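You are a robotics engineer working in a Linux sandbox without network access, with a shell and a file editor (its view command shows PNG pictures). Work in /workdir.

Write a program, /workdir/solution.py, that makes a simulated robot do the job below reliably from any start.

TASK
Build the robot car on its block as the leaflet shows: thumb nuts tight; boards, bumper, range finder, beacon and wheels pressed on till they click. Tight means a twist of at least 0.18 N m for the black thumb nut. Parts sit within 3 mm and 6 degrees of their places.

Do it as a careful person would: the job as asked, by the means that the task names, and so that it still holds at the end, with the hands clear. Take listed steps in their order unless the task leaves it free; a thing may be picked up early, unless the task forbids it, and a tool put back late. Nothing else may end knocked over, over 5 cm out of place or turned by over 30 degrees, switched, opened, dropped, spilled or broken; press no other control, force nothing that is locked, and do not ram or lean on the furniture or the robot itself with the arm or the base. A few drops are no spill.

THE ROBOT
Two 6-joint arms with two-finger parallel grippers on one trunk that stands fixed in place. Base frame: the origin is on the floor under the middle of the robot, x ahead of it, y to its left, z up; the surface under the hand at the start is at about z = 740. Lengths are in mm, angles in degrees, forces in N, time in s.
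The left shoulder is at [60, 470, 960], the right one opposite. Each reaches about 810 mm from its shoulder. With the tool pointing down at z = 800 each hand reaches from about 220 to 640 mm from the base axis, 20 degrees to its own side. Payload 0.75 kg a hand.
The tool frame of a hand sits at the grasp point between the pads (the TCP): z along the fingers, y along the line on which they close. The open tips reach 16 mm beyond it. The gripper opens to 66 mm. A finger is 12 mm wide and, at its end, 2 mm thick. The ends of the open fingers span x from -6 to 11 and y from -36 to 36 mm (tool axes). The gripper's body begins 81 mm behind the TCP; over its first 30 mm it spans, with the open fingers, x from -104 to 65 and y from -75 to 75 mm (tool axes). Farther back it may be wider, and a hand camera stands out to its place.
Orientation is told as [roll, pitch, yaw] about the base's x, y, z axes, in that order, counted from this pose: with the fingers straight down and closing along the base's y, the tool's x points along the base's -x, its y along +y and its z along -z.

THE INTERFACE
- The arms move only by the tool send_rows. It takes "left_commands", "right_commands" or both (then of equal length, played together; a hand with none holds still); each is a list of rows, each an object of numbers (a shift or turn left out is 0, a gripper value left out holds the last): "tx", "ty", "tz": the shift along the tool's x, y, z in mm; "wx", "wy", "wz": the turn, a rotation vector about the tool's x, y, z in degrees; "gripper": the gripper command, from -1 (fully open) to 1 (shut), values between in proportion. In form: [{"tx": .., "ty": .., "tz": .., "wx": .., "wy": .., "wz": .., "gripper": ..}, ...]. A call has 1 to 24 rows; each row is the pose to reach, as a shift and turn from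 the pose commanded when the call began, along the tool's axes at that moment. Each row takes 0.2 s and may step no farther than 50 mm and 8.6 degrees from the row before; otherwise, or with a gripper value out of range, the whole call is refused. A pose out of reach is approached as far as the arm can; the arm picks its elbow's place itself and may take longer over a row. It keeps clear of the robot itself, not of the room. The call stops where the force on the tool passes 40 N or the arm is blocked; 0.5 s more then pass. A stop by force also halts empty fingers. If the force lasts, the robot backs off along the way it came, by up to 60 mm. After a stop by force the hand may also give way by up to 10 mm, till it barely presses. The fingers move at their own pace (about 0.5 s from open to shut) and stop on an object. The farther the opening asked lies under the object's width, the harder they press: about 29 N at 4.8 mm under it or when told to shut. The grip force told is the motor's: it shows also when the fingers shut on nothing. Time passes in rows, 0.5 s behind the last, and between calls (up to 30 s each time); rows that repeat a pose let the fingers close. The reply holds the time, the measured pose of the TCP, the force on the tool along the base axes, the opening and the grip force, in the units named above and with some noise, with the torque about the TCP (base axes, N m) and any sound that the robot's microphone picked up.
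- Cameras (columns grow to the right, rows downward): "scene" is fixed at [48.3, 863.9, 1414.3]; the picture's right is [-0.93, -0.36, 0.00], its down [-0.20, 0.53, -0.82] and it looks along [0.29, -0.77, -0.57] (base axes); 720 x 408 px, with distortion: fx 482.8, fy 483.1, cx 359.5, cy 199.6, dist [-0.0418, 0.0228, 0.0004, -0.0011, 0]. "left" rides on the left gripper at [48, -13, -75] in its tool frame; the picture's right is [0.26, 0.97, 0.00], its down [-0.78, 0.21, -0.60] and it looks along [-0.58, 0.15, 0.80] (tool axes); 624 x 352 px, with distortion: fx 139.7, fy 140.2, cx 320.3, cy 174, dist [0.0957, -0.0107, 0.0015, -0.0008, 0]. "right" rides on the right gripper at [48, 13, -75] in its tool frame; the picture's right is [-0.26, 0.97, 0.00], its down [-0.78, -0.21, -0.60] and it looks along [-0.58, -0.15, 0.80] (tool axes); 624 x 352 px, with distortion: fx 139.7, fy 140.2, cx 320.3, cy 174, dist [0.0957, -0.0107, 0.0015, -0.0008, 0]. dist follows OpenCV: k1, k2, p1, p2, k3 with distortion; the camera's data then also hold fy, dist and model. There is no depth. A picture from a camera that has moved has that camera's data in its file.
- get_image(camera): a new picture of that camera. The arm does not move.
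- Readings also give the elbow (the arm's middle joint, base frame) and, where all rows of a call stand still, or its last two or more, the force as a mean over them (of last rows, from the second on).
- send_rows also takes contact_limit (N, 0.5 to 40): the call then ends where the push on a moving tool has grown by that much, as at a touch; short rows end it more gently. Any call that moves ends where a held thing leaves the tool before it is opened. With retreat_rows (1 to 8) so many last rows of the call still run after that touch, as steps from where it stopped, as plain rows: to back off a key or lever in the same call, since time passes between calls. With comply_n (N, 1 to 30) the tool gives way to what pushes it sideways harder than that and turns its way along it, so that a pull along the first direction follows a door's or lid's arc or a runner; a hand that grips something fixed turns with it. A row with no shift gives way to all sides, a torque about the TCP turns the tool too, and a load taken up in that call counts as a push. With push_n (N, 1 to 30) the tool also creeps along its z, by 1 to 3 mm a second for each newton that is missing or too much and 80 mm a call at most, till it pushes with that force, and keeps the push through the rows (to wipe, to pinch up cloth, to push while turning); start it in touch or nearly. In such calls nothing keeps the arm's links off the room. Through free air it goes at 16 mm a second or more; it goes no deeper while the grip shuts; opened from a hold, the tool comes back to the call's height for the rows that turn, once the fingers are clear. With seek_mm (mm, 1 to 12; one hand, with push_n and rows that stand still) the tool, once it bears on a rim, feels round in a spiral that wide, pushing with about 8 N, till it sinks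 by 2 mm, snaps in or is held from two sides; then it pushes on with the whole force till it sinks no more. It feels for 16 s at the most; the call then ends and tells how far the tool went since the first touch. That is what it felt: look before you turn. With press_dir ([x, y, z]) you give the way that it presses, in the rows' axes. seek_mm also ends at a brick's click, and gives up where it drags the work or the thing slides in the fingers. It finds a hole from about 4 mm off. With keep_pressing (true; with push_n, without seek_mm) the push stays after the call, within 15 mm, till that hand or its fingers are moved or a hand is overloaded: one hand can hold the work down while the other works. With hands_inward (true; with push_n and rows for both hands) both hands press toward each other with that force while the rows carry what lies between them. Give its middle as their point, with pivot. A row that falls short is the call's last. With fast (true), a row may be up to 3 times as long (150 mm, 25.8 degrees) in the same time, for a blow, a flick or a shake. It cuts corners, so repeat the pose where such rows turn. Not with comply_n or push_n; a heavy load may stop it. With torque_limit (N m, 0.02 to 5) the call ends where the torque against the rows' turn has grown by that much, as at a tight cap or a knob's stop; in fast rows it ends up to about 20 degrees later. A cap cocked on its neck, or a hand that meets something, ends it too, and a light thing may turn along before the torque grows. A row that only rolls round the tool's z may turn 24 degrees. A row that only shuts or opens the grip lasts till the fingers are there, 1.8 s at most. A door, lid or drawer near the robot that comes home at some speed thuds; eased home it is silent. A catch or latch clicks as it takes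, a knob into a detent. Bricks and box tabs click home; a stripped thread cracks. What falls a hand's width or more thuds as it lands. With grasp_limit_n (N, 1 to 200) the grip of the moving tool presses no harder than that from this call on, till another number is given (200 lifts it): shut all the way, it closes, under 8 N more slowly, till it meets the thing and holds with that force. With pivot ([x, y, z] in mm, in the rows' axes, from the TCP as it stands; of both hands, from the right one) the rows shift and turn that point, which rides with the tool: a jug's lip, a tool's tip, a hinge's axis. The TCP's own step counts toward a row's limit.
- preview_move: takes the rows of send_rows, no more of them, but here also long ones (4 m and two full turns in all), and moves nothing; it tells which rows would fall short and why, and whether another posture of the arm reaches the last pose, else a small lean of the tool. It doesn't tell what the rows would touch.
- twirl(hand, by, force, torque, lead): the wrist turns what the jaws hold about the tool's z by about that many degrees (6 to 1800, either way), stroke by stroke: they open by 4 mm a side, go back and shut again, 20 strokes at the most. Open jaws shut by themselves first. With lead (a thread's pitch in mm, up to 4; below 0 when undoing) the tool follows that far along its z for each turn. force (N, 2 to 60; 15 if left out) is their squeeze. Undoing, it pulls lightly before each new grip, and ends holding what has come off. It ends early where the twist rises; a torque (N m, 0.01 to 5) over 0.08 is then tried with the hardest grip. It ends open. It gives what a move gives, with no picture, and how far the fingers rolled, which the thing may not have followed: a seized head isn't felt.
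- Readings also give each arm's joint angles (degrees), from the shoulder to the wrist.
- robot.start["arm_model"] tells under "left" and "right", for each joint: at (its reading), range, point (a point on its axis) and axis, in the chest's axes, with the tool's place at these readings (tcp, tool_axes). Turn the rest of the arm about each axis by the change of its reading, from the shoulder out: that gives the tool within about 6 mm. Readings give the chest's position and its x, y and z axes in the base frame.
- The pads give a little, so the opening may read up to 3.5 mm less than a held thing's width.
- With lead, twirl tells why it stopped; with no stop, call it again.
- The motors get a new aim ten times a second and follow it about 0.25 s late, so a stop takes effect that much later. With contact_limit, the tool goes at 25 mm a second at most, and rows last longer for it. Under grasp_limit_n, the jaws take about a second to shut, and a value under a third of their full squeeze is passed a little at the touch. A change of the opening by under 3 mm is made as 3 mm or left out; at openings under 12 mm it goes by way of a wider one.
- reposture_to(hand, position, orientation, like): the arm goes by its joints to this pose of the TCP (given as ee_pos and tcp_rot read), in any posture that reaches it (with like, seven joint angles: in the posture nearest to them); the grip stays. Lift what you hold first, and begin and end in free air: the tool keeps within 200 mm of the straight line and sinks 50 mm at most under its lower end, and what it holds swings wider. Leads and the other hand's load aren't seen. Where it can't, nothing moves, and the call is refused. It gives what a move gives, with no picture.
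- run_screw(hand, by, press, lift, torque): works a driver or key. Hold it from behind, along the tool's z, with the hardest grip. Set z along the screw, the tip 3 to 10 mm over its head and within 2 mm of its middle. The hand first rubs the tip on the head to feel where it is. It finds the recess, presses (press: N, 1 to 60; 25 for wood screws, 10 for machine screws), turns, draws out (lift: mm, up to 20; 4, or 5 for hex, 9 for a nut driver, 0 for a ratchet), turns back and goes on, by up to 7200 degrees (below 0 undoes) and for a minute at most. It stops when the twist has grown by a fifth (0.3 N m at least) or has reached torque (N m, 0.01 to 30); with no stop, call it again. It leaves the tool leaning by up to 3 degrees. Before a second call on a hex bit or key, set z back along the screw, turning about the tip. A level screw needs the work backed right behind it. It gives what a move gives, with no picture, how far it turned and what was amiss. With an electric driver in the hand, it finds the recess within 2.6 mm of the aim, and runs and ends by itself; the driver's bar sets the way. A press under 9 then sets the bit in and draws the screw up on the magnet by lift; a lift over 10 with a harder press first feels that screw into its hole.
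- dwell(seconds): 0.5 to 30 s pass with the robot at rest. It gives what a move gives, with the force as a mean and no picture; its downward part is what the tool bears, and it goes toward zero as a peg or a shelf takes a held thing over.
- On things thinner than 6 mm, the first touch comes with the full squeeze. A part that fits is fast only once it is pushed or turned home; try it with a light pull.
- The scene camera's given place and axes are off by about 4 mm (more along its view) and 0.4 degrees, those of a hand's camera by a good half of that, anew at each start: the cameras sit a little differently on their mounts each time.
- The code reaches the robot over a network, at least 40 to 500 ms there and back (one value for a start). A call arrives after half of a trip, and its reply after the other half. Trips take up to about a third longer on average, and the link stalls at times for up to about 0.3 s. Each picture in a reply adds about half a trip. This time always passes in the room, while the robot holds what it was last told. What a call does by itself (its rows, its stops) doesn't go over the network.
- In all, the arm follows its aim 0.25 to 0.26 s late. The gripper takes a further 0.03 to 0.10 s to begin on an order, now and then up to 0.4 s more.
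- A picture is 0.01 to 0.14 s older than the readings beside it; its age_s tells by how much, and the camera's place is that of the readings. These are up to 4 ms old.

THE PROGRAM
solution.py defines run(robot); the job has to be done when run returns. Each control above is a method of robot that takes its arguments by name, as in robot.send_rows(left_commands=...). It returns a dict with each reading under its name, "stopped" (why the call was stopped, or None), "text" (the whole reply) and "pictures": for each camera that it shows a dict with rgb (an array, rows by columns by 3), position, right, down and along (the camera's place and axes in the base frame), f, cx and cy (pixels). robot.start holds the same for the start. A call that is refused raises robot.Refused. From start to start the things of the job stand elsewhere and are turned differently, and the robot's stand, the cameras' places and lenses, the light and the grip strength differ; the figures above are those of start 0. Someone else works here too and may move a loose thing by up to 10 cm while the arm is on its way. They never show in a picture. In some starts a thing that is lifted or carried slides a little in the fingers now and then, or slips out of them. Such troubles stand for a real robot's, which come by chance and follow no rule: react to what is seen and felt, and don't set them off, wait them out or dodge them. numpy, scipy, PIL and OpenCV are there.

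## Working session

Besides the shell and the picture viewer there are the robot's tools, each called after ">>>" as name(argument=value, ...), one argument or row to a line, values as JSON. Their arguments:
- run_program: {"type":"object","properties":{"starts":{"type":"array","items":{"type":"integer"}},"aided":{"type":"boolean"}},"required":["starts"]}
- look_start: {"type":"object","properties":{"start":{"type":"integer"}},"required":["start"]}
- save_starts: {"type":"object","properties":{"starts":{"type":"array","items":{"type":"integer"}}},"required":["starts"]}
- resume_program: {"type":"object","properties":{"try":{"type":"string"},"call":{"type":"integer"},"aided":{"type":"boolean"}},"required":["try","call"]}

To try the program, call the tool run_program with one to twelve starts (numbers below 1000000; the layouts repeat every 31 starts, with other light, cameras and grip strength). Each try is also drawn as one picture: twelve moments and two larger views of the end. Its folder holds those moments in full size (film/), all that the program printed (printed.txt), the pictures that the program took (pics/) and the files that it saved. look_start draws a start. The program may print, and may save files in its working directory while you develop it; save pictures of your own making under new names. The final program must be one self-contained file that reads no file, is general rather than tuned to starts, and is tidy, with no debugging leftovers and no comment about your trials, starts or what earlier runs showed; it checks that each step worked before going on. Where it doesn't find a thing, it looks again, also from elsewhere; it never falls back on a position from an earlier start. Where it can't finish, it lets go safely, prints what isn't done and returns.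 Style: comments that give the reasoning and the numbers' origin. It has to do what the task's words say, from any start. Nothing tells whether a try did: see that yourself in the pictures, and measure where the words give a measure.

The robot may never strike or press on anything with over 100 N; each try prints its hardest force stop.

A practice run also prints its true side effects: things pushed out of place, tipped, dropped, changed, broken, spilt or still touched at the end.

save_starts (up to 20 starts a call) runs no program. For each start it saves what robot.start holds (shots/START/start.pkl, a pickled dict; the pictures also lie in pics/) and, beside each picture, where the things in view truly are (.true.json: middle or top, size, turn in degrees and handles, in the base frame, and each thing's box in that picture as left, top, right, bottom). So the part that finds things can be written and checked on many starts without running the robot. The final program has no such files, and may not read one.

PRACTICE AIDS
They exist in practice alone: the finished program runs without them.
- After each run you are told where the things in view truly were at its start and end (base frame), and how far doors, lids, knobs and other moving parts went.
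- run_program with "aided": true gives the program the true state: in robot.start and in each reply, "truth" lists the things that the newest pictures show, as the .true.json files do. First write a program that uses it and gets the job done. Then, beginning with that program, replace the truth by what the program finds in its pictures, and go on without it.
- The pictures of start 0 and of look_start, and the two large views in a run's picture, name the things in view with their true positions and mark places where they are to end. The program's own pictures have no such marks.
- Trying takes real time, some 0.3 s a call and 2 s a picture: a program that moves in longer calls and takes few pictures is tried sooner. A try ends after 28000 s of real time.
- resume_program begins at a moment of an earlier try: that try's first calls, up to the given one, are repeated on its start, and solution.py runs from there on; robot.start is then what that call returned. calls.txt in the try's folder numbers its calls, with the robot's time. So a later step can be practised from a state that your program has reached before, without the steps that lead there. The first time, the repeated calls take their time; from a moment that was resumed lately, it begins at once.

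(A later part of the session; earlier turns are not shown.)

```bash
cd /workdir && cat src/g_bench.py src/d_search.py
```

```text
# ----------------------------------------------------------------------------------------------
# The bench: calibrating both arms on the chassis and finding the parts.
# ----------------------------------------------------------------------------------------------

# Poses of the right hand as (place, lean, spin); the left hand mirrors them. From the overview the
# middle of the table shows clear of the fingers; the survey's views together cover its own half.
PARKED = ((280, -470, 1000), 0, 0)
OVERVIEW = ((400, -110, 975), 28, -55)
SURVEY = (((520, -200, 930), 0, -120), ((440, -440, 930), 0, -100), ((300, -220, 930), 0, 0),
          ((280, -120, 930), 0, 60), ((560, -80, 930), 35, 120), ((600, -360, 930), 35, 120),
          ((440, -400, 930), 20, 120))
TABLE_AREA = (200, 800), (-580, 580)       # y from the chassis, which stands in the table's middle
AGREES = 0.2            # edges of the right model agree by 0.3 to 0.8, those of a wrong one by about 0.1
ON_TABLE = (6, 6, 0.3, 0.2, 0.2, 8)        # how a thing found on the table may be off: in x, y and yaw


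def station(side, place, lean, spin):
    mirror = 1 if side == "right" else -1
    return leaning(side, np.multiply(place, (1, mirror, 1)), lean, spin * mirror)


class Bench:
    """What is known of the room. Its frame is the base's as the first arm reads it over the chassis."""

    def __init__(self, robot):
        self.arms = [Arm(robot, side) for side in ("right", "left")]
        self.table = Node("table", np.eye(4), [box((190, 920), (-620, 620), (700, TABLE_TOP), TABLE)])
        self.chassis = Node("chassis", np.eye(4), chassis_model())
        self.block = Node("block", np.eye(4), block_model(), self.chassis)
        self.studs = Node("studs", np.eye(4), stud_model(), self.chassis)
        self.leaflet = Node("leaflet", np.eye(4), leaflet_model())
        self.fixed = [self.table]
        self.unseen = [Node("shanks", np.eye(4), [rod((s * 75, 0), 3.1, (0, 44), LIGHT) for s in SIDES], self.chassis)]
        self.parts = kit()
        self.deck, self.stand = self.part("deck"), Node("stand", np.eye(4), stand_model())
        self.deck.raised = -self.stand.low[2]

    def part(self, name):
        return next(p for p in self.parts if p.name == name)

    def known(self):
        return self.fixed + [p for p in self.parts if p.found]

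    def car(self):
        return [self.block, self.chassis] + [p for p in self.parts if p.fitted]

    def viewpoint(self, arm, target, away, spin):
        """The most upright pose from which the target shows just clear of the fingertips."""
        for lean in range(0, 60, 5):
            R = leaning(arm.side, target, lean, spin)[:3, :3]
            T = pose(target - R @ (35, 0, away), R)
            if arm.reaches(T, 3):
                return T
        return None

    def adapt(self, arm, picture):
        """Learn a camera's colour cast from the table, and its mount and blur from the fingers."""
        e = Evidence(arm.view(picture), [self.table], arm.fingers)
        index, shows = e.pixels(apply(inverse(e.view.camera.T), lattice((300, 640), (-400, 400), 10) + Z * TABLE_TOP))
        arm.balance = arm.balance * TABLE / np.median(e.view.image.reshape(-1, 3)[index[shows]], 0)
        view, across = arm.view(picture), range(-6, 7, 2)
        arm.camera.expect((4, 4, 6, 0.05, 0.05, 0.05))
        snap(view, arm.fingers, arm.fingers, arm.camera,
             np.array(list(itertools.product(across, across, range(-12, 13, 2), [0], [0], [0])), float), 24)
        fit([view], arm.fingers, [arm.camera], arm.fingers, (12, 8, 5, 3))

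        def likeness(blur):
            view.blur = blur
            best = np.sort(Edges(view, arm.fingers, arm.fingers, 2).correlation.max(1))
            return best[-len(best) // 3:].mean()

        arm.blur = max((0.7, 0.9, 1.2, 1.5, 1.9), key=likeness)

    def sight_car(self, arm, view, reaches=(6, 3), guess=None):
        agreement = arm.sight(view, self.known() + arm.fingers, [], self.car(), reaches, guess)
        return agreement[self.chassis][0]

    def calibrate(self, arm):
        """Find the chassis, then look at it in different postures to part the joints' offsets."""
        place, lean, spin = OVERVIEW
        for shift in ((0, 0, 0), (-40, 30, 20), (40, -30, 0)):
            arm.follow(arm.arc(station(arm.side, np.add(place, shift), lean, spin)), width=FULLY_OPEN)
            picture = arm.look()
            self.adapt(arm, picture)
            view = arm.view(picture)
            score, T = search([Evidence(view, [self.table], arm.fingers)], surface(self.chassis.solids, 300),
                              [flat(0, 0, CHASSIS_TOP)], range(-12, 13, 6), lattice((420, 640), (-170, 170), 6))
            if T is None:
                continue
            if self.chassis not in self.fixed:
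                self.chassis.T, self.table.T = flat(*T[:3, 3]), flat(0, T[1, 3], 0)
                self.fixed += [self.block, self.chassis, self.studs]
            # First by its outline alone: from far off, one guide would be taken for the next.
            outline = [self.block, Node("plate", np.eye(4), self.chassis.solids[:2], self.chassis)]
            arm.sight(view, [self.table] + outline + arm.fingers, [], outline, (20, 20, 14, 10, 6),
                      self.chassis.T @ inverse(T) @ arm.tool.T)
            arm.covariance = np.diag(arm.UNKNOWN ** 2)      # that step was too long to be linear
            agreement = self.sight_car(arm, view, (6, 4, 3))
            note("chassis", arm.side, score, step_of(T), agreement, arm.error[:9], arm.blur)
            if agreement > 0.25:
                break
            arm.forget()
        else:
            raise Failed("the chassis wasn't found")
        if arm is self.arms[0]:                # the search's coarse place needn't stay in the frame
            self.chassis.T = shifted(self.chassis.T, -arm.error[6:9] * (1, 1, 0))
            arm.error[6:8] = 0
            arm.stand(arm.q, arm.width)
        evidence = [Evidence(view, self.known(), arm.fingers)]
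        across = wrap(heading(self.chassis.T[:3, 3] - SHOULDERS[arm.side]) + 90, 180)
        for spin in (-across, 180 - across):
            T = self.viewpoint(arm, self.chassis.T[:3, 3], 130, wrap(spin))
            if T is not None:
                evidence.append(self.glance(arm, T, (10, 6, 3)))
        return evidence

    def glance(self, arm, T=None, reaches=(5, 3)):
        if T is not None:
            arm.follow(arm.arc(T), width=FULLY_OPEN)
        view, before = arm.view(), arm.tool.T
        agreement = self.sight_car(arm, view, reaches)
        note("glance", arm.side, agreement, step_of(inverse(before) @ arm.tool.T))
        return Evidence(view, self.known(), arm.fingers)

    def park(self, arm):
        arm.follow(arm.arc(station(arm.side, *PARKED)))

    def survey(self):
        evidence = []
        for arm in self.arms:
            arm.anchor()
        self.park(self.arms[1])
        for arm in self.arms:
            evidence += self.calibrate(arm)
            evidence += [self.glance(arm, station(arm.side, *s)) for s in SURVEY]
            self.park(arm)
        return evidence

    def fit_on_table(self, node, T, evidence, reaches=(5, 3), count=3):
        """Put a thing where a search saw it and fit it to the nearest pictures that show it."""
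        node.T, node.parent = T, None
        middle = apply(T, node.middle)
        showing = [e.view for e in evidence if e.pixels(apply(inverse(e.view.camera.T), middle))[1]]
        views = sorted(showing, key=lambda view: norm(view.camera.T[:3, 3] - middle))[:count]
        node.expect(ON_TABLE, pose(middle))
        return fit(views, [n for n in self.known() if n is not node] + [node], [node], [node], reaches)[node][0]

    def explain(self, node, evidence):
        for e in evidence:
            e.explain(self.known(), e.view.window([node], 4))

    def find_leaflet(self, evidence):
        """Its lower edge is a line with bare table before it and at its ends, and none behind it."""
        cells = lattice((540, 900), (-540, 540), 6)
        odd = oddness(evidence, cells + Z * (TABLE_TOP + 2)).reshape(61, -1)
        behind = lattice((6, 30), (-204, 204), 12)
        bare = np.vstack([lattice((-18, -6), (-204, 204), 12), lattice((0, 12), (-246, -222), 6),
                          lattice((0, 12), (222, 246), 6)])
        shifts, best = lattice((620, 800), (-240, 240), 6), (0.3, None)
        for yaw in range(-24, 25, 2):
            at = [((shifts[:, None] + apply(flat(0, 0, 0, yaw), p) - cells[0]) / 6 + 0.5).astype(int) for p in (behind, bare)]
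            inside, outside = (odd[i[..., 0].clip(0, 60), i[..., 1]].mean(1) for i in at)
            k = (inside - outside).argmax()
            best = max(best, (inside[k] - outside[k], flat(*shifts[k, :2], TABLE_TOP, yaw)), key=lambda b: b[0])
        if best[1] is not None:
            agreement = self.fit_on_table(self.leaflet, best[1], evidence, (10, 6, 4), 5)
            note("leaflet", best[0], agreement, step_of(best[1]), step_of(self.leaflet.T))
            self.fixed.append(self.leaflet)
            self.explain(self.leaflet, evidence)

    def guess(self, part, evidence, shifts, R):
        """Search for a part that lies turned by R; returns its score and pose."""
        period = part.period if abs((R @ part.axis)[2]) > 0.9 else 360
        return search(evidence, part.skin, [part.resting(R)], range(0, period or 1, 15), shifts)

    def judge(self, part, T, evidence):
        """Fit a guess, and the same turned end for end. Returns the better one's agreement and pose.

        A wheel's two sides look alike from above, so it is taken to face as it did.
        """
        faced, middle, fits = part.T[:3, :3] @ Y, pose(apply(T, part.middle)), []
        for start in (T, middle @ flat(0, 0, 0, 180) @ inverse(middle) @ T):
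            if part.axis[2] or start[:3, 1] @ faced > -0.01 or abs(start[2, 1]) > 0.7:
                fits.append((self.fit_on_table(part, start, evidence), part.T))
        return max(fits, key=lambda f: f[0])

    def find_all(self, evidence):
        """What explains the most comes first, so that no small part is seen in a corner of a big one."""
        self.find_leaflet(evidence)
        shifts = {part: lattice(*TABLE_AREA, 5) + Y * self.chassis.T[1, 3] for part in self.parts}
        guesses, tries = {}, dict.fromkeys(self.parts, 4)
        while wanted := [p for p in self.parts if not p.found and tries[p]]:
            for part in wanted:
                if part not in guesses:
                    guesses[part] = self.guess(part, evidence, shifts[part], part.lying)
            part = max(wanted, key=lambda p: (guesses[p][0] - 0.15) * p.size)
            score, T = guesses.pop(part)
            if T is None:
                tries[part] = 0
                continue
            tries[part] -= 1
            part.T = np.eye(4)
            agreement, part.T = self.judge(part, T, evidence)
            note("find", part.name, score, agreement, part.centre().round(), round(heading(part.T[:3, 0])))
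            if agreement > AGREES:
                part.found = True
                self.explain(part, evidence)
                guesses = {p: g for p, g in guesses.items() if g[1] is None
                           or norm(apply(g[1], p.middle) - part.centre()) > (p.size + part.size) / 2}
            else:
                shifts[part] = shifts[part][np.linalg.norm((shifts[part] - apply(T, part.middle))[:, :2], axis=1) > 20]
        left, right = self.part("left motor"), self.part("right motor")
        if left.found and right.found and left.centre()[1] < right.centre()[1]:      # each lies on its own side
            left.T, right.T = right.T, left.T
        left, right = self.part("left wheel"), self.part("right wheel")
        if left.found and right.found and left.centre()[1] < right.centre()[1]:
            left.T, right.T = right.T, left.T
        if self.deck.found:
            self.stand.T = self.deck.T.copy()
            self.fixed.append(self.stand)


# ----------------------------------------------------------------------------------------------
# Searching: where would a model explain colours in the pictures that nothing known explains?
# ----------------------------------------------------------------------------------------------

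TABLE_TOP = 740.0
FARTHEST = 420.0        # mm from a camera; beyond it a small part covers too few pixels
ANY_COLOUR = 0.65       # the cost of a wrong colour on a part, which has print, shine and blurred detail


def tones(colour):
    """Brightness and two hues on a log scale, so that shade changes only the first."""
    c = np.log(np.maximum(colour, 0) + np.float32(12))
    return np.stack([(c[..., 0] + c[..., 1] + c[..., 2]) / 3, c[..., 0] - c[..., 1], c[..., 2] - c[..., 1]], -1)


def unlike(seen, model):
    """From 0 for the same tone toward 1. Strong hues vary more, and dark ones are noisier."""
    hue = 0.022 + 0.25 * np.maximum(np.hypot(model[..., 1], model[..., 2]) - 0.14, 0) + 1.5 * np.exp(-model[..., 0])
    d = seen - model
    far = ((d[..., 0] / 0.25) ** 2 + (d[..., 1] ** 2 + d[..., 2] ** 2) / hue ** 2) ** 2
    return far / (far + 50)


def surface(solids, count):
    """About count points spread evenly over the outside: places, normals, colours, area of each."""
    triangles, normals, colours = [], [], []
    for solid in solids:
        hull = ConvexHull(solid.corners)
        triangles.append(solid.corners[hull.simplices])
        normals.append(hull.equations[:, :3])
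        colours += [solid.colour] * len(hull.simplices)
    triangles, normals, colours = np.vstack(triangles), np.vstack(normals), np.array(colours)
    areas = np.linalg.norm(np.cross(*(triangles[:, 1:] - triangles[:, :1]).swapaxes(0, 1)), axis=1) / 2
    n = np.arange(4 * count) + 0.5
    which = np.searchsorted(np.cumsum(areas), n / len(n) * areas.sum())
    a, b = np.sqrt(n * 0.7548777 % 1), n * 0.5698403 % 1              # a low-discrepancy sequence
    points = np.einsum("nk,nkd->nd", np.c_[1 - a, a * (1 - b), a * b], triangles[which])
    outside = np.nonzero(distance(solids, points + 0.02 * normals[which]) > 0)[0]
    keep = outside[np.linspace(0, len(outside) - 1, min(count, len(outside))).astype(int)]
    return points[keep], normals[which[keep]], colours[which[keep]], areas.sum() * len(outside) / len(n) / len(keep)


def distance(solids, points):
    """How far each point is outside the solids at least; below 0 inside."""
    beyond = np.vstack([s.normals for s in solids]) @ points.T - np.concatenate([s.offsets for s in solids])[:, None]
    return np.maximum.reduceat(beyond, np.cumsum([0] + [len(s.offsets) for s in solids[:-1]])).min(0)


class Evidence:
    """A view whose camera stays where it was, and how badly known things explain each pixel."""

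    def __init__(self, view, known, hand):
        hidden = draw(view, hand, fine=1)[1] > 0
        self.view = copy.copy(view)
        self.view.camera = Node("camera", view.camera.world())
        self.view.usable = view.usable & (cv2.dilate(hidden.astype(np.uint8), np.ones((9, 9))) == 0)
        colour, nearness = draw(self.view, known, fine=1)[:2]
        bare = self.view.usable & np.all(colour == TABLE, 2) & (nearness > 1 / 300)
        if bare.sum() > 5000:                                  # the exposure differs between pictures
            self.view.image = view.image * np.float32(TABLE / np.median(view.image[bare], 0))
        self.tones = tones(cv2.GaussianBlur(self.view.image, (0, 0), 0.7))
        self.unexplained, self.nearness = np.zeros((2, HEIGHT, WIDTH), np.float32)
        self.explain(known)

    def explain(self, known, window=(0, 0, WIDTH, HEIGHT)):
        left, top, right, bottom = window
        if right > left and bottom > top:
            colour, nearness = draw(self.view, known, window, 1)[:2]
            there = np.s_[top:bottom, left:right]
            self.unexplained[there] = unlike(self.tones[there], tones(soften(colour, 1, self.view.blur)))
            self.nearness[there] = np.where(self.view.usable[there], nearness, 1)

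    def pixels(self, points):
        """For points in the camera's frame: their pixels' flat indices, and whether they show."""
        depth = np.maximum(points[..., 2], 1)
        u = (points[..., 0] / depth * FOCAL + (CENTRE[0] + 0.5)).clip(0, WIDTH - 1).astype(np.int32)
        v = (points[..., 1] / depth * FOCAL + (CENTRE[1] + 0.5)).clip(0, HEIGHT - 1).astype(np.int32)
        index = v * WIDTH + u
        return index, (self.nearness.take(index) * (depth - 8) < 1) & (depth > 20)


def oddness(evidence, points):
    """How unexplained each point looks on the whole, over the pictures that show it."""
    total, weight = np.zeros((2, len(points)))
    for e in evidence:
        p = apply(inverse(e.view.camera.T), points)
        index, shows = e.pixels(p)
        away = np.linalg.norm(p, axis=1)
        w = shows * (away < FARTHEST) / away ** 2
        total, weight = total + w * e.unexplained.take(index), weight + w
    return total / (weight + 1e-9)


def scores(evidence, skin, poses, shifts):
    """For each pose and shift of a thing, how much better it explains its pixels (-1 to 1)."""
    points, normals, colours, area = skin
    palette, colour_of = np.unique(colours, axis=0, return_inverse=True)
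    total, weight = np.zeros((2, len(poses), len(shifts)), np.float32)
    for e in evidence:
        eye = inverse(e.view.camera.T)
        moved = np.float32(shifts @ eye[:3, :3].T)
        centres = moved + apply(eye @ poses[0], points.mean(0))
        away = np.linalg.norm(centres, axis=1)
        near = np.nonzero((away < FARTHEST) & (centres[:, 2] > 0.2 * away))[0]
        if not len(near):
            continue
        toward = np.float32(-centres[near] / away[near, None] ** 3 * area * FOCAL ** 2)
        seen, unexplained = e.tones.reshape(-1, 3), e.unexplained.ravel()
        gains = np.concatenate([unexplained - np.minimum(unlike(seen, tone), ANY_COLOUR)
                                for tone in tones(np.float32(0.88 * palette))])
        for k, T in enumerate(poses):
            up = normals @ T[2, :3] > -0.5
            M = eye @ T
            index, shows = e.pixels(moved[near, None] + np.float32(apply(M, points[up])))
            w = np.maximum(toward @ np.float32(M[:3, :3] @ normals[up].T), 0) * shows
            total[k, near] += (w * gains.take(index + colour_of.ravel()[up] * len(seen))).sum(1)
            weight[k, near] += w.sum(1)
    return total / (weight + area * len(points) * 0.03)      # a glimpse of a corner counts for little


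def lattice(xs, ys, pitch):
    return np.array(list(itertools.product(np.arange(xs[0], xs[1] + 0.1, pitch),
                                           np.arange(ys[0], ys[1] + 0.1, pitch), [0.0])))


def search(evidence, skin, rests, yaws, shifts):
    """The best of these resting poses, turns and shifts, then of finer steps round it."""
    points = apply(rests[0], skin[0])
    middle = points.mean(0)
    shifts = shifts[oddness(evidence, shifts + middle) > 0.4]
    if not len(shifts):
        return -1.0, None
    # A thing has table round it; a patch of something large and unknown has not.
    ring = np.c_[circle(middle[:2], np.linalg.norm(points - middle, axis=1).max() + 10, 12), np.full(12, TABLE_TOP)]
    crowded = oddness(evidence, (shifts[:, None] + ring).reshape(-1, 3)).reshape(-1, 12).mean(1)
    poses = [flat(0, 0, 0, yaw) @ rest for rest in rests for yaw in yaws]
    for _ in range(2):
        table = scores(evidence, skin, [shifted(T, shifts[0]) for T in poses], shifts - shifts[0]) - 0.3 * crowded
        k, n = np.unravel_index(table.argmax(), table.shape)
        best, score, crowded = shifted(poses[k], shifts[n]), float(table[k, n]), np.ravel(crowded)[n % np.size(crowded)]
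        poses = [flat(0, 0, 0, yaw) @ poses[k] for yaw in ((-9, -6, -3, 0, 3, 6, 9) if len(yaws) > 1 else (0,))]
        shifts = shifts[n] + lattice((-6, 6), (-6, 6), 1.5)
    return score, best
```

```bash
cd /workdir && cat src/a_geometry.py src/c_vision.py
```

```text
import copy
import itertools

import cv2
import numpy as np
from scipy.linalg import block_diag
from scipy.spatial import ConvexHull
from scipy.spatial.transform import Rotation

# ----------------------------------------------------------------------------------------------
# Poses: 4 x 4 matrices, mm and degrees.
# ----------------------------------------------------------------------------------------------

X, Y, Z = np.eye(3)


def turn(vector):
    """The rotation matrix of a rotation vector in degrees."""
    return cv2.Rodrigues(np.radians(np.array(vector, float)))[0]


def turn_of(R):
    """The rotation vector of a rotation matrix, in degrees."""
    return Rotation.from_matrix(R[:3, :3]).as_rotvec(degrees=True)


def pose(position=(0, 0, 0), R=np.eye(3)):
    T = np.eye(4)
    T[:3, :3], T[:3, 3] = R, position
    return T


def flat(x, y, z, yaw=0.0):
    """A level pose."""
    return pose((x, y, z), turn(Z * yaw))


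def inverse(T):
    return pose(-T[:3, :3].T @ T[:3, 3], T[:3, :3].T)


def apply(T, points):
    return np.asarray(points, float) @ T[:3, :3].T + T[:3, 3]


def step(six):
    """The pose of a shift and a rotation vector."""
    return pose(six[:3], turn(six[3:]))


def step_of(T):
    return np.r_[T[:3, 3], turn_of(T)]


def adjoint(T):
    """Turns a small six-step in the frame T into the same motion in the frame that T is given in."""
    R = T[:3, :3]
    return np.block([[R, np.radians(np.cross(T[:3, 3], R.T).T)], [np.zeros((3, 3)), R]])


def shifted(T, shift):
    """T, moved along the axes of the frame that it is given in."""
    return pose(T[:3, 3] + shift, T[:3, :3])


def heading(vector):
    return np.degrees(np.arctan2(vector[1], vector[0]))


def wrap(angle, period=360.0):
    return (angle + period / 2) % period - period / 2


def norm(vector):
    return float(np.linalg.norm(vector))


class Solid:
    """A convex solid of one colour: its corners, and its faces as normal . x <= offset."""

    def __init__(self, corners, colour):
        self.corners = np.array(corners, float)
        planes = np.unique(ConvexHull(self.corners).equations.round(5), axis=0)
        self.normals, self.offsets = planes[:, :3], -planes[:, 3]
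        self.colour = np.array(colour, np.float32)


def box(xs, ys, zs, colour):
    return Solid(list(itertools.product(xs, ys, zs)), colour)


def prism(outline, ends, colour, axis=2):
    """An outline (in the two other coordinates) drawn out along an axis."""
    return Solid([np.insert(np.array(p, float), axis, e) for e in ends for p in outline], colour)


def circle(centre, radius, sides=16):
    a = (np.arange(sides) + 0.5) * 2 * np.pi / sides
    return np.array(centre) + np.c_[np.cos(a), np.sin(a)] * radius * 2 / (1 + np.cos(np.pi / sides))


def rod(centre, radius, ends, colour, axis=2, sides=16):
    return prism(circle(centre, radius, sides), ends, colour, axis)


def turned(profile, colour, axis=2, sides=16):
    """A body of revolution from (radius, height) pairs."""
    return Solid([np.insert(p, axis, h) for r, h in profile for p in circle((0, 0), r, sides)], colour)


def rounded(xs, ys, radius):
    """The outline of a rectangle with round corners."""
    return [(x - sx * radius * (1 - np.cos(a)), y - sy * radius * (1 - np.sin(a)))
            for x, sx in zip(xs, (-1, 1)) for y, sy in zip(ys, (-1, 1))
            for a in np.linspace(0, np.pi / 2, 4)]


class Node:
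    """Something with a pose T in its parent's frame, and solids if it can be seen.

    expected and covariance (of a six-step along its own axes) are what is known of T before a
    picture is fitted.
    """

    def __init__(self, name, T, solids=(), parent=None):
        self.name, self.T, self.solids, self.parent = name, T.copy(), list(solids), parent
        self.expected, self.covariance = T.copy(), np.eye(6)
        self.corners = np.vstack([s.corners for s in self.solids] or [np.zeros(3)])
        self.low, self.high = self.corners.min(0), self.corners.max(0)
        self.middle = (self.low + self.high) / 2

    def world(self):
        return self.T if self.parent is None else self.parent.world() @ self.T

    def centre(self):
        return apply(self.world(), self.middle)

    def chain(self):
        return [self] + ([] if self.parent is None else self.parent.chain())

    def expect(self, spread, frame=None):
        """Take it to be where it is, give or take a spread along and about the axes of a frame."""
        A = np.eye(6) if frame is None else adjoint(inverse(self.world()) @ frame)
        self.expected, self.covariance = self.T.copy(), A @ np.diag(np.square(spread)) @ A.T
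        return self

    def attach(self, parent):
        """Hang this on another parent (None: the room) without moving it."""
        T = self.world()
        self.T, self.parent = (T if parent is None else inverse(parent.world()) @ T), parent


# ----------------------------------------------------------------------------------------------
# Seeing: draw the models as the camera should see them, and move them till the edges agree.
# ----------------------------------------------------------------------------------------------

FOCAL, WIDTH, HEIGHT = 160.0, 640, 368      # the undistorted picture; it covers the whole lens
CENTRE = np.array([WIDTH - 1, HEIGHT - 1]) / 2
HALF_PROFILE = 3.0                          # px to each side of an edge: twice the worst blur
PROFILE_STEP = 0.5
EDGE_NOISE = 1.0                            # px; generous, as neighbouring points err together


class View:
    """One picture of a hand camera, undistorted and balanced, with the node of its camera."""

    def __init__(self, picture, camera, balance=(1, 1, 1), blur=1.1):
        lens = np.array([[picture["f"], 0, picture["cx"] - 0.3], [0, picture["fy"], picture["cy"] - 0.3], [0, 0, 1]])
        ideal = np.array([[FOCAL, 0, CENTRE[0]], [0, FOCAL, CENTRE[1]], [0, 0, 1]])
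        u, v = cv2.initUndistortRectifyMap(lens, np.array(picture["dist"], float), None, ideal,
                                           (WIDTH, HEIGHT), cv2.CV_32FC1)
        rgb = np.asarray(picture["rgb"], np.float32)
        self.image = cv2.remap(rgb, u, v, cv2.INTER_CUBIC, borderMode=cv2.BORDER_REPLICATE)
        self.image *= np.float32(balance)
        self.usable = (u > 1) & (v > 1) & (u < rgb.shape[1] - 2) & (v < rgb.shape[0] - 2)
        self.camera, self.blur = camera, blur

    def pixels(self, points):
        p = apply(inverse(self.camera.world()), points)
        return CENTRE + FOCAL * p[..., :2] / np.maximum(p[..., 2:], 1e-3)

    def on_level(self, pixels, z):
        """Where the rays through these pixels meet the level z."""
        T, n = self.camera.world(), (np.asarray(pixels, float) - CENTRE) / FOCAL
        rays = n @ T[:3, :2].T + T[:3, 2]
        return T[:3, 3] + rays * (z - T[2, 3]) / np.minimum(rays[..., 2:], -1e-3)

    def window(self, nodes, margin):
        """The part of the picture (left, top, right, bottom) that these nodes cover."""
        eye = inverse(self.camera.world())
        spans = [extent(apply(eye @ n.world(), n.corners)) for n in nodes]
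        spans = np.array([s for s in spans if s is not None]).reshape(-1, 4)
        if not len(spans):
            return 0, 0, 0, 0
        low = np.clip(spans[:, :2].min(0) - margin, 0, (WIDTH, HEIGHT))
        high = np.clip(spans[:, 2:].max(0) + margin, 0, (WIDTH, HEIGHT))
        return (*low.astype(int), *np.ceil(high).astype(int))


def extent(corners):
    """The pixel box of a convex set of points in the camera's frame; None if it is out of view."""
    near = 3.0
    ahead = corners[:, 2] > near
    if not ahead.any():
        return None
    if not ahead.all():
        a, b = corners[ahead][:, None], corners[~ahead][None]
        cut = a + (b - a) * ((near - a[..., 2:]) / (b[..., 2:] - a[..., 2:]))
        corners = np.vstack([corners[ahead], cut.reshape(-1, 3)])
    p = CENTRE + FOCAL * corners[:, :2] / corners[:, 2:]
    low, high = p.min(0), p.max(0)
    if high[0] < 0 or high[1] < 0 or low[0] > WIDTH or low[1] > HEIGHT:
        return None
    return low[0], low[1], high[0], high[1]


def draw(view, nodes, window=(0, 0, WIDTH, HEIGHT), fine=2):
    """Render nodes: colour, 1 / depth and the number of the solid, at fine x fine per pixel.

    Along a ray, 1 / depth of a plane is linear in the pixel. A convex solid is hit where the last
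    face that the ray enters is nearer than the first that it leaves.
    """
    left, top, right, bottom = window
    xs = ((left - 0.5 + (np.arange((right - left) * fine) + 0.5) / fine - CENTRE[0]) / FOCAL).astype(np.float32)
    ys = ((top - 0.5 + (np.arange((bottom - top) * fine) + 0.5) / fine - CENTRE[1]) / FOCAL).astype(np.float32)
    nearness = np.zeros((len(ys), len(xs)), np.float32)
    face = np.zeros(nearness.shape, np.int32)
    colours, solid_of, owners = [np.float32([WALL])], [[-1]], []
    count, eye = 1, inverse(view.camera.world())
    for node in nodes:
        W = node.world()
        M = eye @ W
        for solid in node.solids:
            owners.append((node, solid))
            span = extent(apply(M, solid.corners))
            if span is None:
                continue
            u0, v0, u1, v1 = (int(min(max((s - o + 0.5) * fine + pad, 0), n)) for s, o, pad, n in
                              zip(span, (left, top) * 2, (-1, -1, 2, 2), (len(xs), len(ys)) * 2))
            normals = solid.normals @ M[:3, :3].T
            offsets = solid.offsets + normals @ M[:3, 3]
            front = offsets < 0
            if u1 <= u0 or v1 <= v0 or not front.any():
                continue
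            k = (normals / np.where(np.abs(offsets) < 1e-6, 1e-6, offsets)[:, None]).astype(np.float32)
            across = k[:, :1] * xs[u0:u1]
            down = k[:, 1:2] * ys[v0:v1] + k[:, 2:]
            entering = across[front][:, None, :] + down[front][:, :, None]
            enter = entering.min(0)
            leave = (across[~front][:, None, :] + down[~front][:, :, None]).max(0)
            hit = enter > np.maximum(leave, nearness[v0:v1, u0:u1], out=leave)
            shade = 0.72 + 0.28 * (solid.normals[front] @ W[2, :3])     # the light comes from above
            first = np.full(enter.shape, count, np.int32)
            for i in range(1, len(entering)):
                np.copyto(first, count + i, where=entering[i] == enter)
            np.copyto(nearness[v0:v1, u0:u1], enter, where=hit)
            np.copyto(face[v0:v1, u0:u1], first, where=hit)
            colours.append(np.float32(shade[:, None] * solid.colour))
            solid_of.append([len(owners) - 1] * len(shade))
            count += len(shade)
    return np.vstack(colours).take(face, 0), nearness, np.concatenate(solid_of).take(face), owners


def soften(colour, fine, blur):
    small = cv2.resize(colour, None, fx=1 / fine, fy=1 / fine, interpolation=cv2.INTER_AREA)
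    return cv2.GaussianBlur(small, (0, 0), blur, borderType=cv2.BORDER_REPLICATE)


def profiles(image, pixels, normals, half):
    """The colours on short lines across edges, each averaged over 2 px along its edge."""
    line = np.arange(-half, half + 0.01, PROFILE_STEP)
    at = pixels[:, None] + normals[:, None] * line[:, None]
    along = (normals[:, ::-1] * (1, -1))[:, None]
    return sum(cv2.remap(image, np.float32(at + side * along), None, cv2.INTER_LINEAR,
                         borderMode=cv2.BORDER_REPLICATE) for side in (-0.8, 0, 0.8)) / 3


class Edges:
    """Points on the drawn edges of the wanted nodes, and how well the picture matches each of
    them at every shift across the edge, up to reach pixels."""

    def __init__(self, view, nodes, wanted, reach):
        self.view, self.count = view, 0
        left, top, right, bottom = window = view.window(wanted, HALF_PROFILE + 3)
        if right - left < 8 or bottom - top < 8:
            return
        colour, nearness, number, owners = draw(view, nodes, window)
        drawn = soften(colour, 2, view.blur)
        rank = np.array([nodes.index(n) for n, _ in owners] + [-1])
        is_wanted = np.array([n in wanted for n, _ in owners] + [False])

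        # An edge belongs to the nearer solid; where two touch, to the node that is listed later.
        grey = colour @ np.float32([1.0, 1.3, 0.7])
        found = []
        for dv, du in ((0, 1), (1, 0)):
            v, u = np.nonzero(np.abs(grey[dv:, du:] - grey[:len(grey) - dv, :grey.shape[1] - du]) > 12)
            a, b = number[v, u], number[v + dv, u + du]
            second = nearness[v + dv, u + du] > nearness[v, u] * (1 + 0.02 * np.sign(rank[a] - rank[b]))
            own = np.where(second, b, a)
            near = np.where(second, nearness[v + dv, u + du], nearness[v, u])
            found.append(np.c_[(u + du / 2) / 2 - 0.25, (v + dv / 2) / 2 - 0.25, near, own][is_wanted[own]])
        found = np.vstack(found)

        # Keep the clearest straight piece of edge in each cell of 3 px.
        gx, gy = (cv2.Sobel(drawn, cv2.CV_32F, *d, scale=1 / 8) for d in ((1, 0), (0, 1)))
        u, v = np.round(found[:, :2]).astype(int).T
        xx, xy, yy = (cv2.blur((p * q) @ np.ones(3, np.float32), (3, 3))[v, u]
                      for p, q in ((gx, gx), (gx, gy), (gy, gy)))
        clear = np.hypot(xx - yy, 2 * xy)
        usable = cv2.erode(view.usable.astype(np.uint8), np.ones((7, 7)))[v + top, u + left] > 0
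        keep = np.nonzero(usable & (clear > 0.6 * (xx + yy)) & (clear > 25))[0]
        keep = keep[np.argsort(-clear[keep])]
        keep = keep[np.unique(u[keep] // 3 * 1000 + v[keep] // 3, return_index=True)[1]]
        if not len(keep):
            return
        angle = 0.5 * np.arctan2(2 * xy, xx - yy)[keep]
        self.normals, local = np.c_[np.cos(angle), np.sin(angle)], found[keep, :2]
        self.pixels, self.count = local + (left, top), len(keep)
        self.solids = [owners[int(i)][1] for i in found[keep, 3]]
        self.nodes, self.owner = nodes, rank[found[keep, 3].astype(int)]
        rays = np.c_[(self.pixels - CENTRE) / FOCAL, np.ones(len(keep))]
        depth, T = 1 / found[keep, 2:3], view.camera.world()
        self.points = apply(T, rays * depth)
        # How many pixels a point's picture moves across its edge per mm, along the room's axes.
        self.slopes = np.c_[self.normals, -(self.normals * rays[:, :2]).sum(1)] * FOCAL / depth @ T[:3, :3].T

        # Correlation ignores light and shade; contrast and hue have to be of the right kind, too.
        model = profiles(drawn, local, self.normals, HALF_PROFILE)
        seen = profiles(view.image, self.pixels, self.normals, HALF_PROFILE + reach)
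        seen = np.lib.stride_tricks.sliding_window_view(seen, model.shape[1], 1)
        model_mean, seen_mean = model.mean(1), seen.mean(3)
        model, seen = model - model_mean[:, None], seen - seen_mean[..., None]
        model_size = np.sqrt((model ** 2).sum((1, 2)))[:, None] + 1e-3
        seen_size = np.sqrt(np.einsum("nscl,nscl->ns", seen, seen)) + 1e-3
        self.correlation = np.einsum("nlc,nscl->ns", model, seen) / model_size / seen_size
        tint = np.log((seen_mean + 12).clip(1) / (model_mean[:, None] + 12))
        light = tint.mean(2)
        shade = np.clip(np.median(light), -0.7, 0.2)                  # the hand shades what is near it
        self.score = (np.clip((self.correlation - 0.5) / 0.5, 0, 1) ** 2
                      * np.exp(-0.5 * ((np.log(seen_size / model_size) - light) / 0.9) ** 2
                               - 0.5 * ((light - shade) / 0.7) ** 2 - 0.5 * tint.var(2) / 0.2 ** 2))
        self.strength = np.minimum(model_size[:, 0] / (model_mean.mean(1) + 12), 2.0)
        self.shifts = np.arange(-reach, reach + 0.01, PROFILE_STEP)

        # The three best peaks of each point, placed between the samples by a parabola.
        before, mid, after = self.correlation[:, :-2], self.correlation[:, 1:-1], self.correlation[:, 2:]
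        height = np.where((mid >= before) & (mid > after), self.score[:, 1:-1], 0)
        place = self.shifts[1:-1] + PROFILE_STEP * 0.5 * (after - before) / np.maximum(2 * mid - before - after, 1e-6)
        best = np.argsort(-height, 1)[:, :3]
        self.peak_shift = np.take_along_axis(place, best, 1).clip(-reach, reach)
        self.peak_score = np.take_along_axis(height, best, 1)

    def jacobian(self, free):
        """Pixels across each edge per mm and degree of the free nodes' own six steps."""
        J = np.zeros((self.count, 6 * len(free)))
        for i, node in enumerate(free):
            moves = np.array([node in n.chain() for n in self.nodes], float)[self.owner]
            moves -= node in self.view.camera.chain()
            W = node.world()
            slopes, arms = self.slopes @ W[:3, :3], apply(inverse(W), self.points)
            J[:, 6 * i:6 * i + 6] = np.c_[slopes, np.cross(arms, slopes) * np.pi / 180] * moves[:, None]
        return J

    def of(self, node):
        return self.owner == self.nodes.index(node)

    def targets(self, predicted, width):
        """For each point the peak that best suits the predicted shift, and its weight."""
        weights = self.peak_score / (1 + ((self.peak_shift - predicted[:, None]) / width) ** 2) ** 2
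        best = weights.argmax(1)[:, None]
        return np.take_along_axis(self.peak_shift, best, 1)[:, 0], np.take_along_axis(weights, best, 1)[:, 0]


def fit(views, nodes, free, wanted, reaches=(6, 3)):
    """Move the free nodes till the edges of the wanted ones lie on those of the pictures.

    The free nodes are left with their new covariance. Returns for each wanted node how well its
    edge points were found where they belong (0 to 1) and how many there are.
    """
    prior = np.linalg.inv(block_diag(*(node.covariance for node in free)))
    for reach in reaches:
        sets = [e for e in (Edges(view, nodes, wanted, reach) for view in views) if e.count]
        jacobians = [e.jacobian(free) for e in sets]
        offset = np.concatenate([step_of(inverse(node.expected) @ node.T) for node in free])
        move = np.zeros(len(prior))
        for width in np.geomspace(reach * 0.7, max(reach * 0.15, 0.6), 7):
            H, g = prior.copy(), -prior @ offset
            for edges, J in zip(sets, jacobians):
                shift, weight = edges.targets(J @ move, width)
                weight = weight / EDGE_NOISE ** 2
                H += J.T @ (J * weight[:, None])
                g += J.T @ (weight * shift)
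            move = np.linalg.solve(H, g)
        for i, node in enumerate(free):
            node.T = node.T @ step(move[6 * i:6 * i + 6])
    covariance = np.linalg.inv(H)
    for i, node in enumerate(free):
        node.covariance = covariance[6 * i:6 * i + 6, 6 * i:6 * i + 6]
    agreement = {}
    for node in wanted:
        found, strength = np.hstack([np.array([e.targets(J @ move, 1.5)[1], e.strength])[:, e.of(node)]
                                     for e, J in zip(sets, jacobians)] + [np.zeros((2, 0))])
        agreement[node] = (found @ strength / (strength.sum() + 1e-9), len(found))
    return agreement


def snap(view, nodes, wanted, node, steps, reach):
    """Try the node at each of these six-steps from where it is and move it to the best one."""
    edges = Edges(view, nodes, wanted, reach)
    if not edges.count:
        return 0.0
    some = np.arange(0, edges.count, 1 + edges.count // 400)
    shifts = steps @ edges.jacobian([node])[some].T
    index = np.round((shifts + reach) / PROFILE_STEP).astype(int).clip(-1, len(edges.shifts))
    total = np.pad(edges.score, ((0, 0), (0, 1)))[some, index].mean(1)
    node.T = node.T @ step(steps[total.argmax()])
    return float(total.max())
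```

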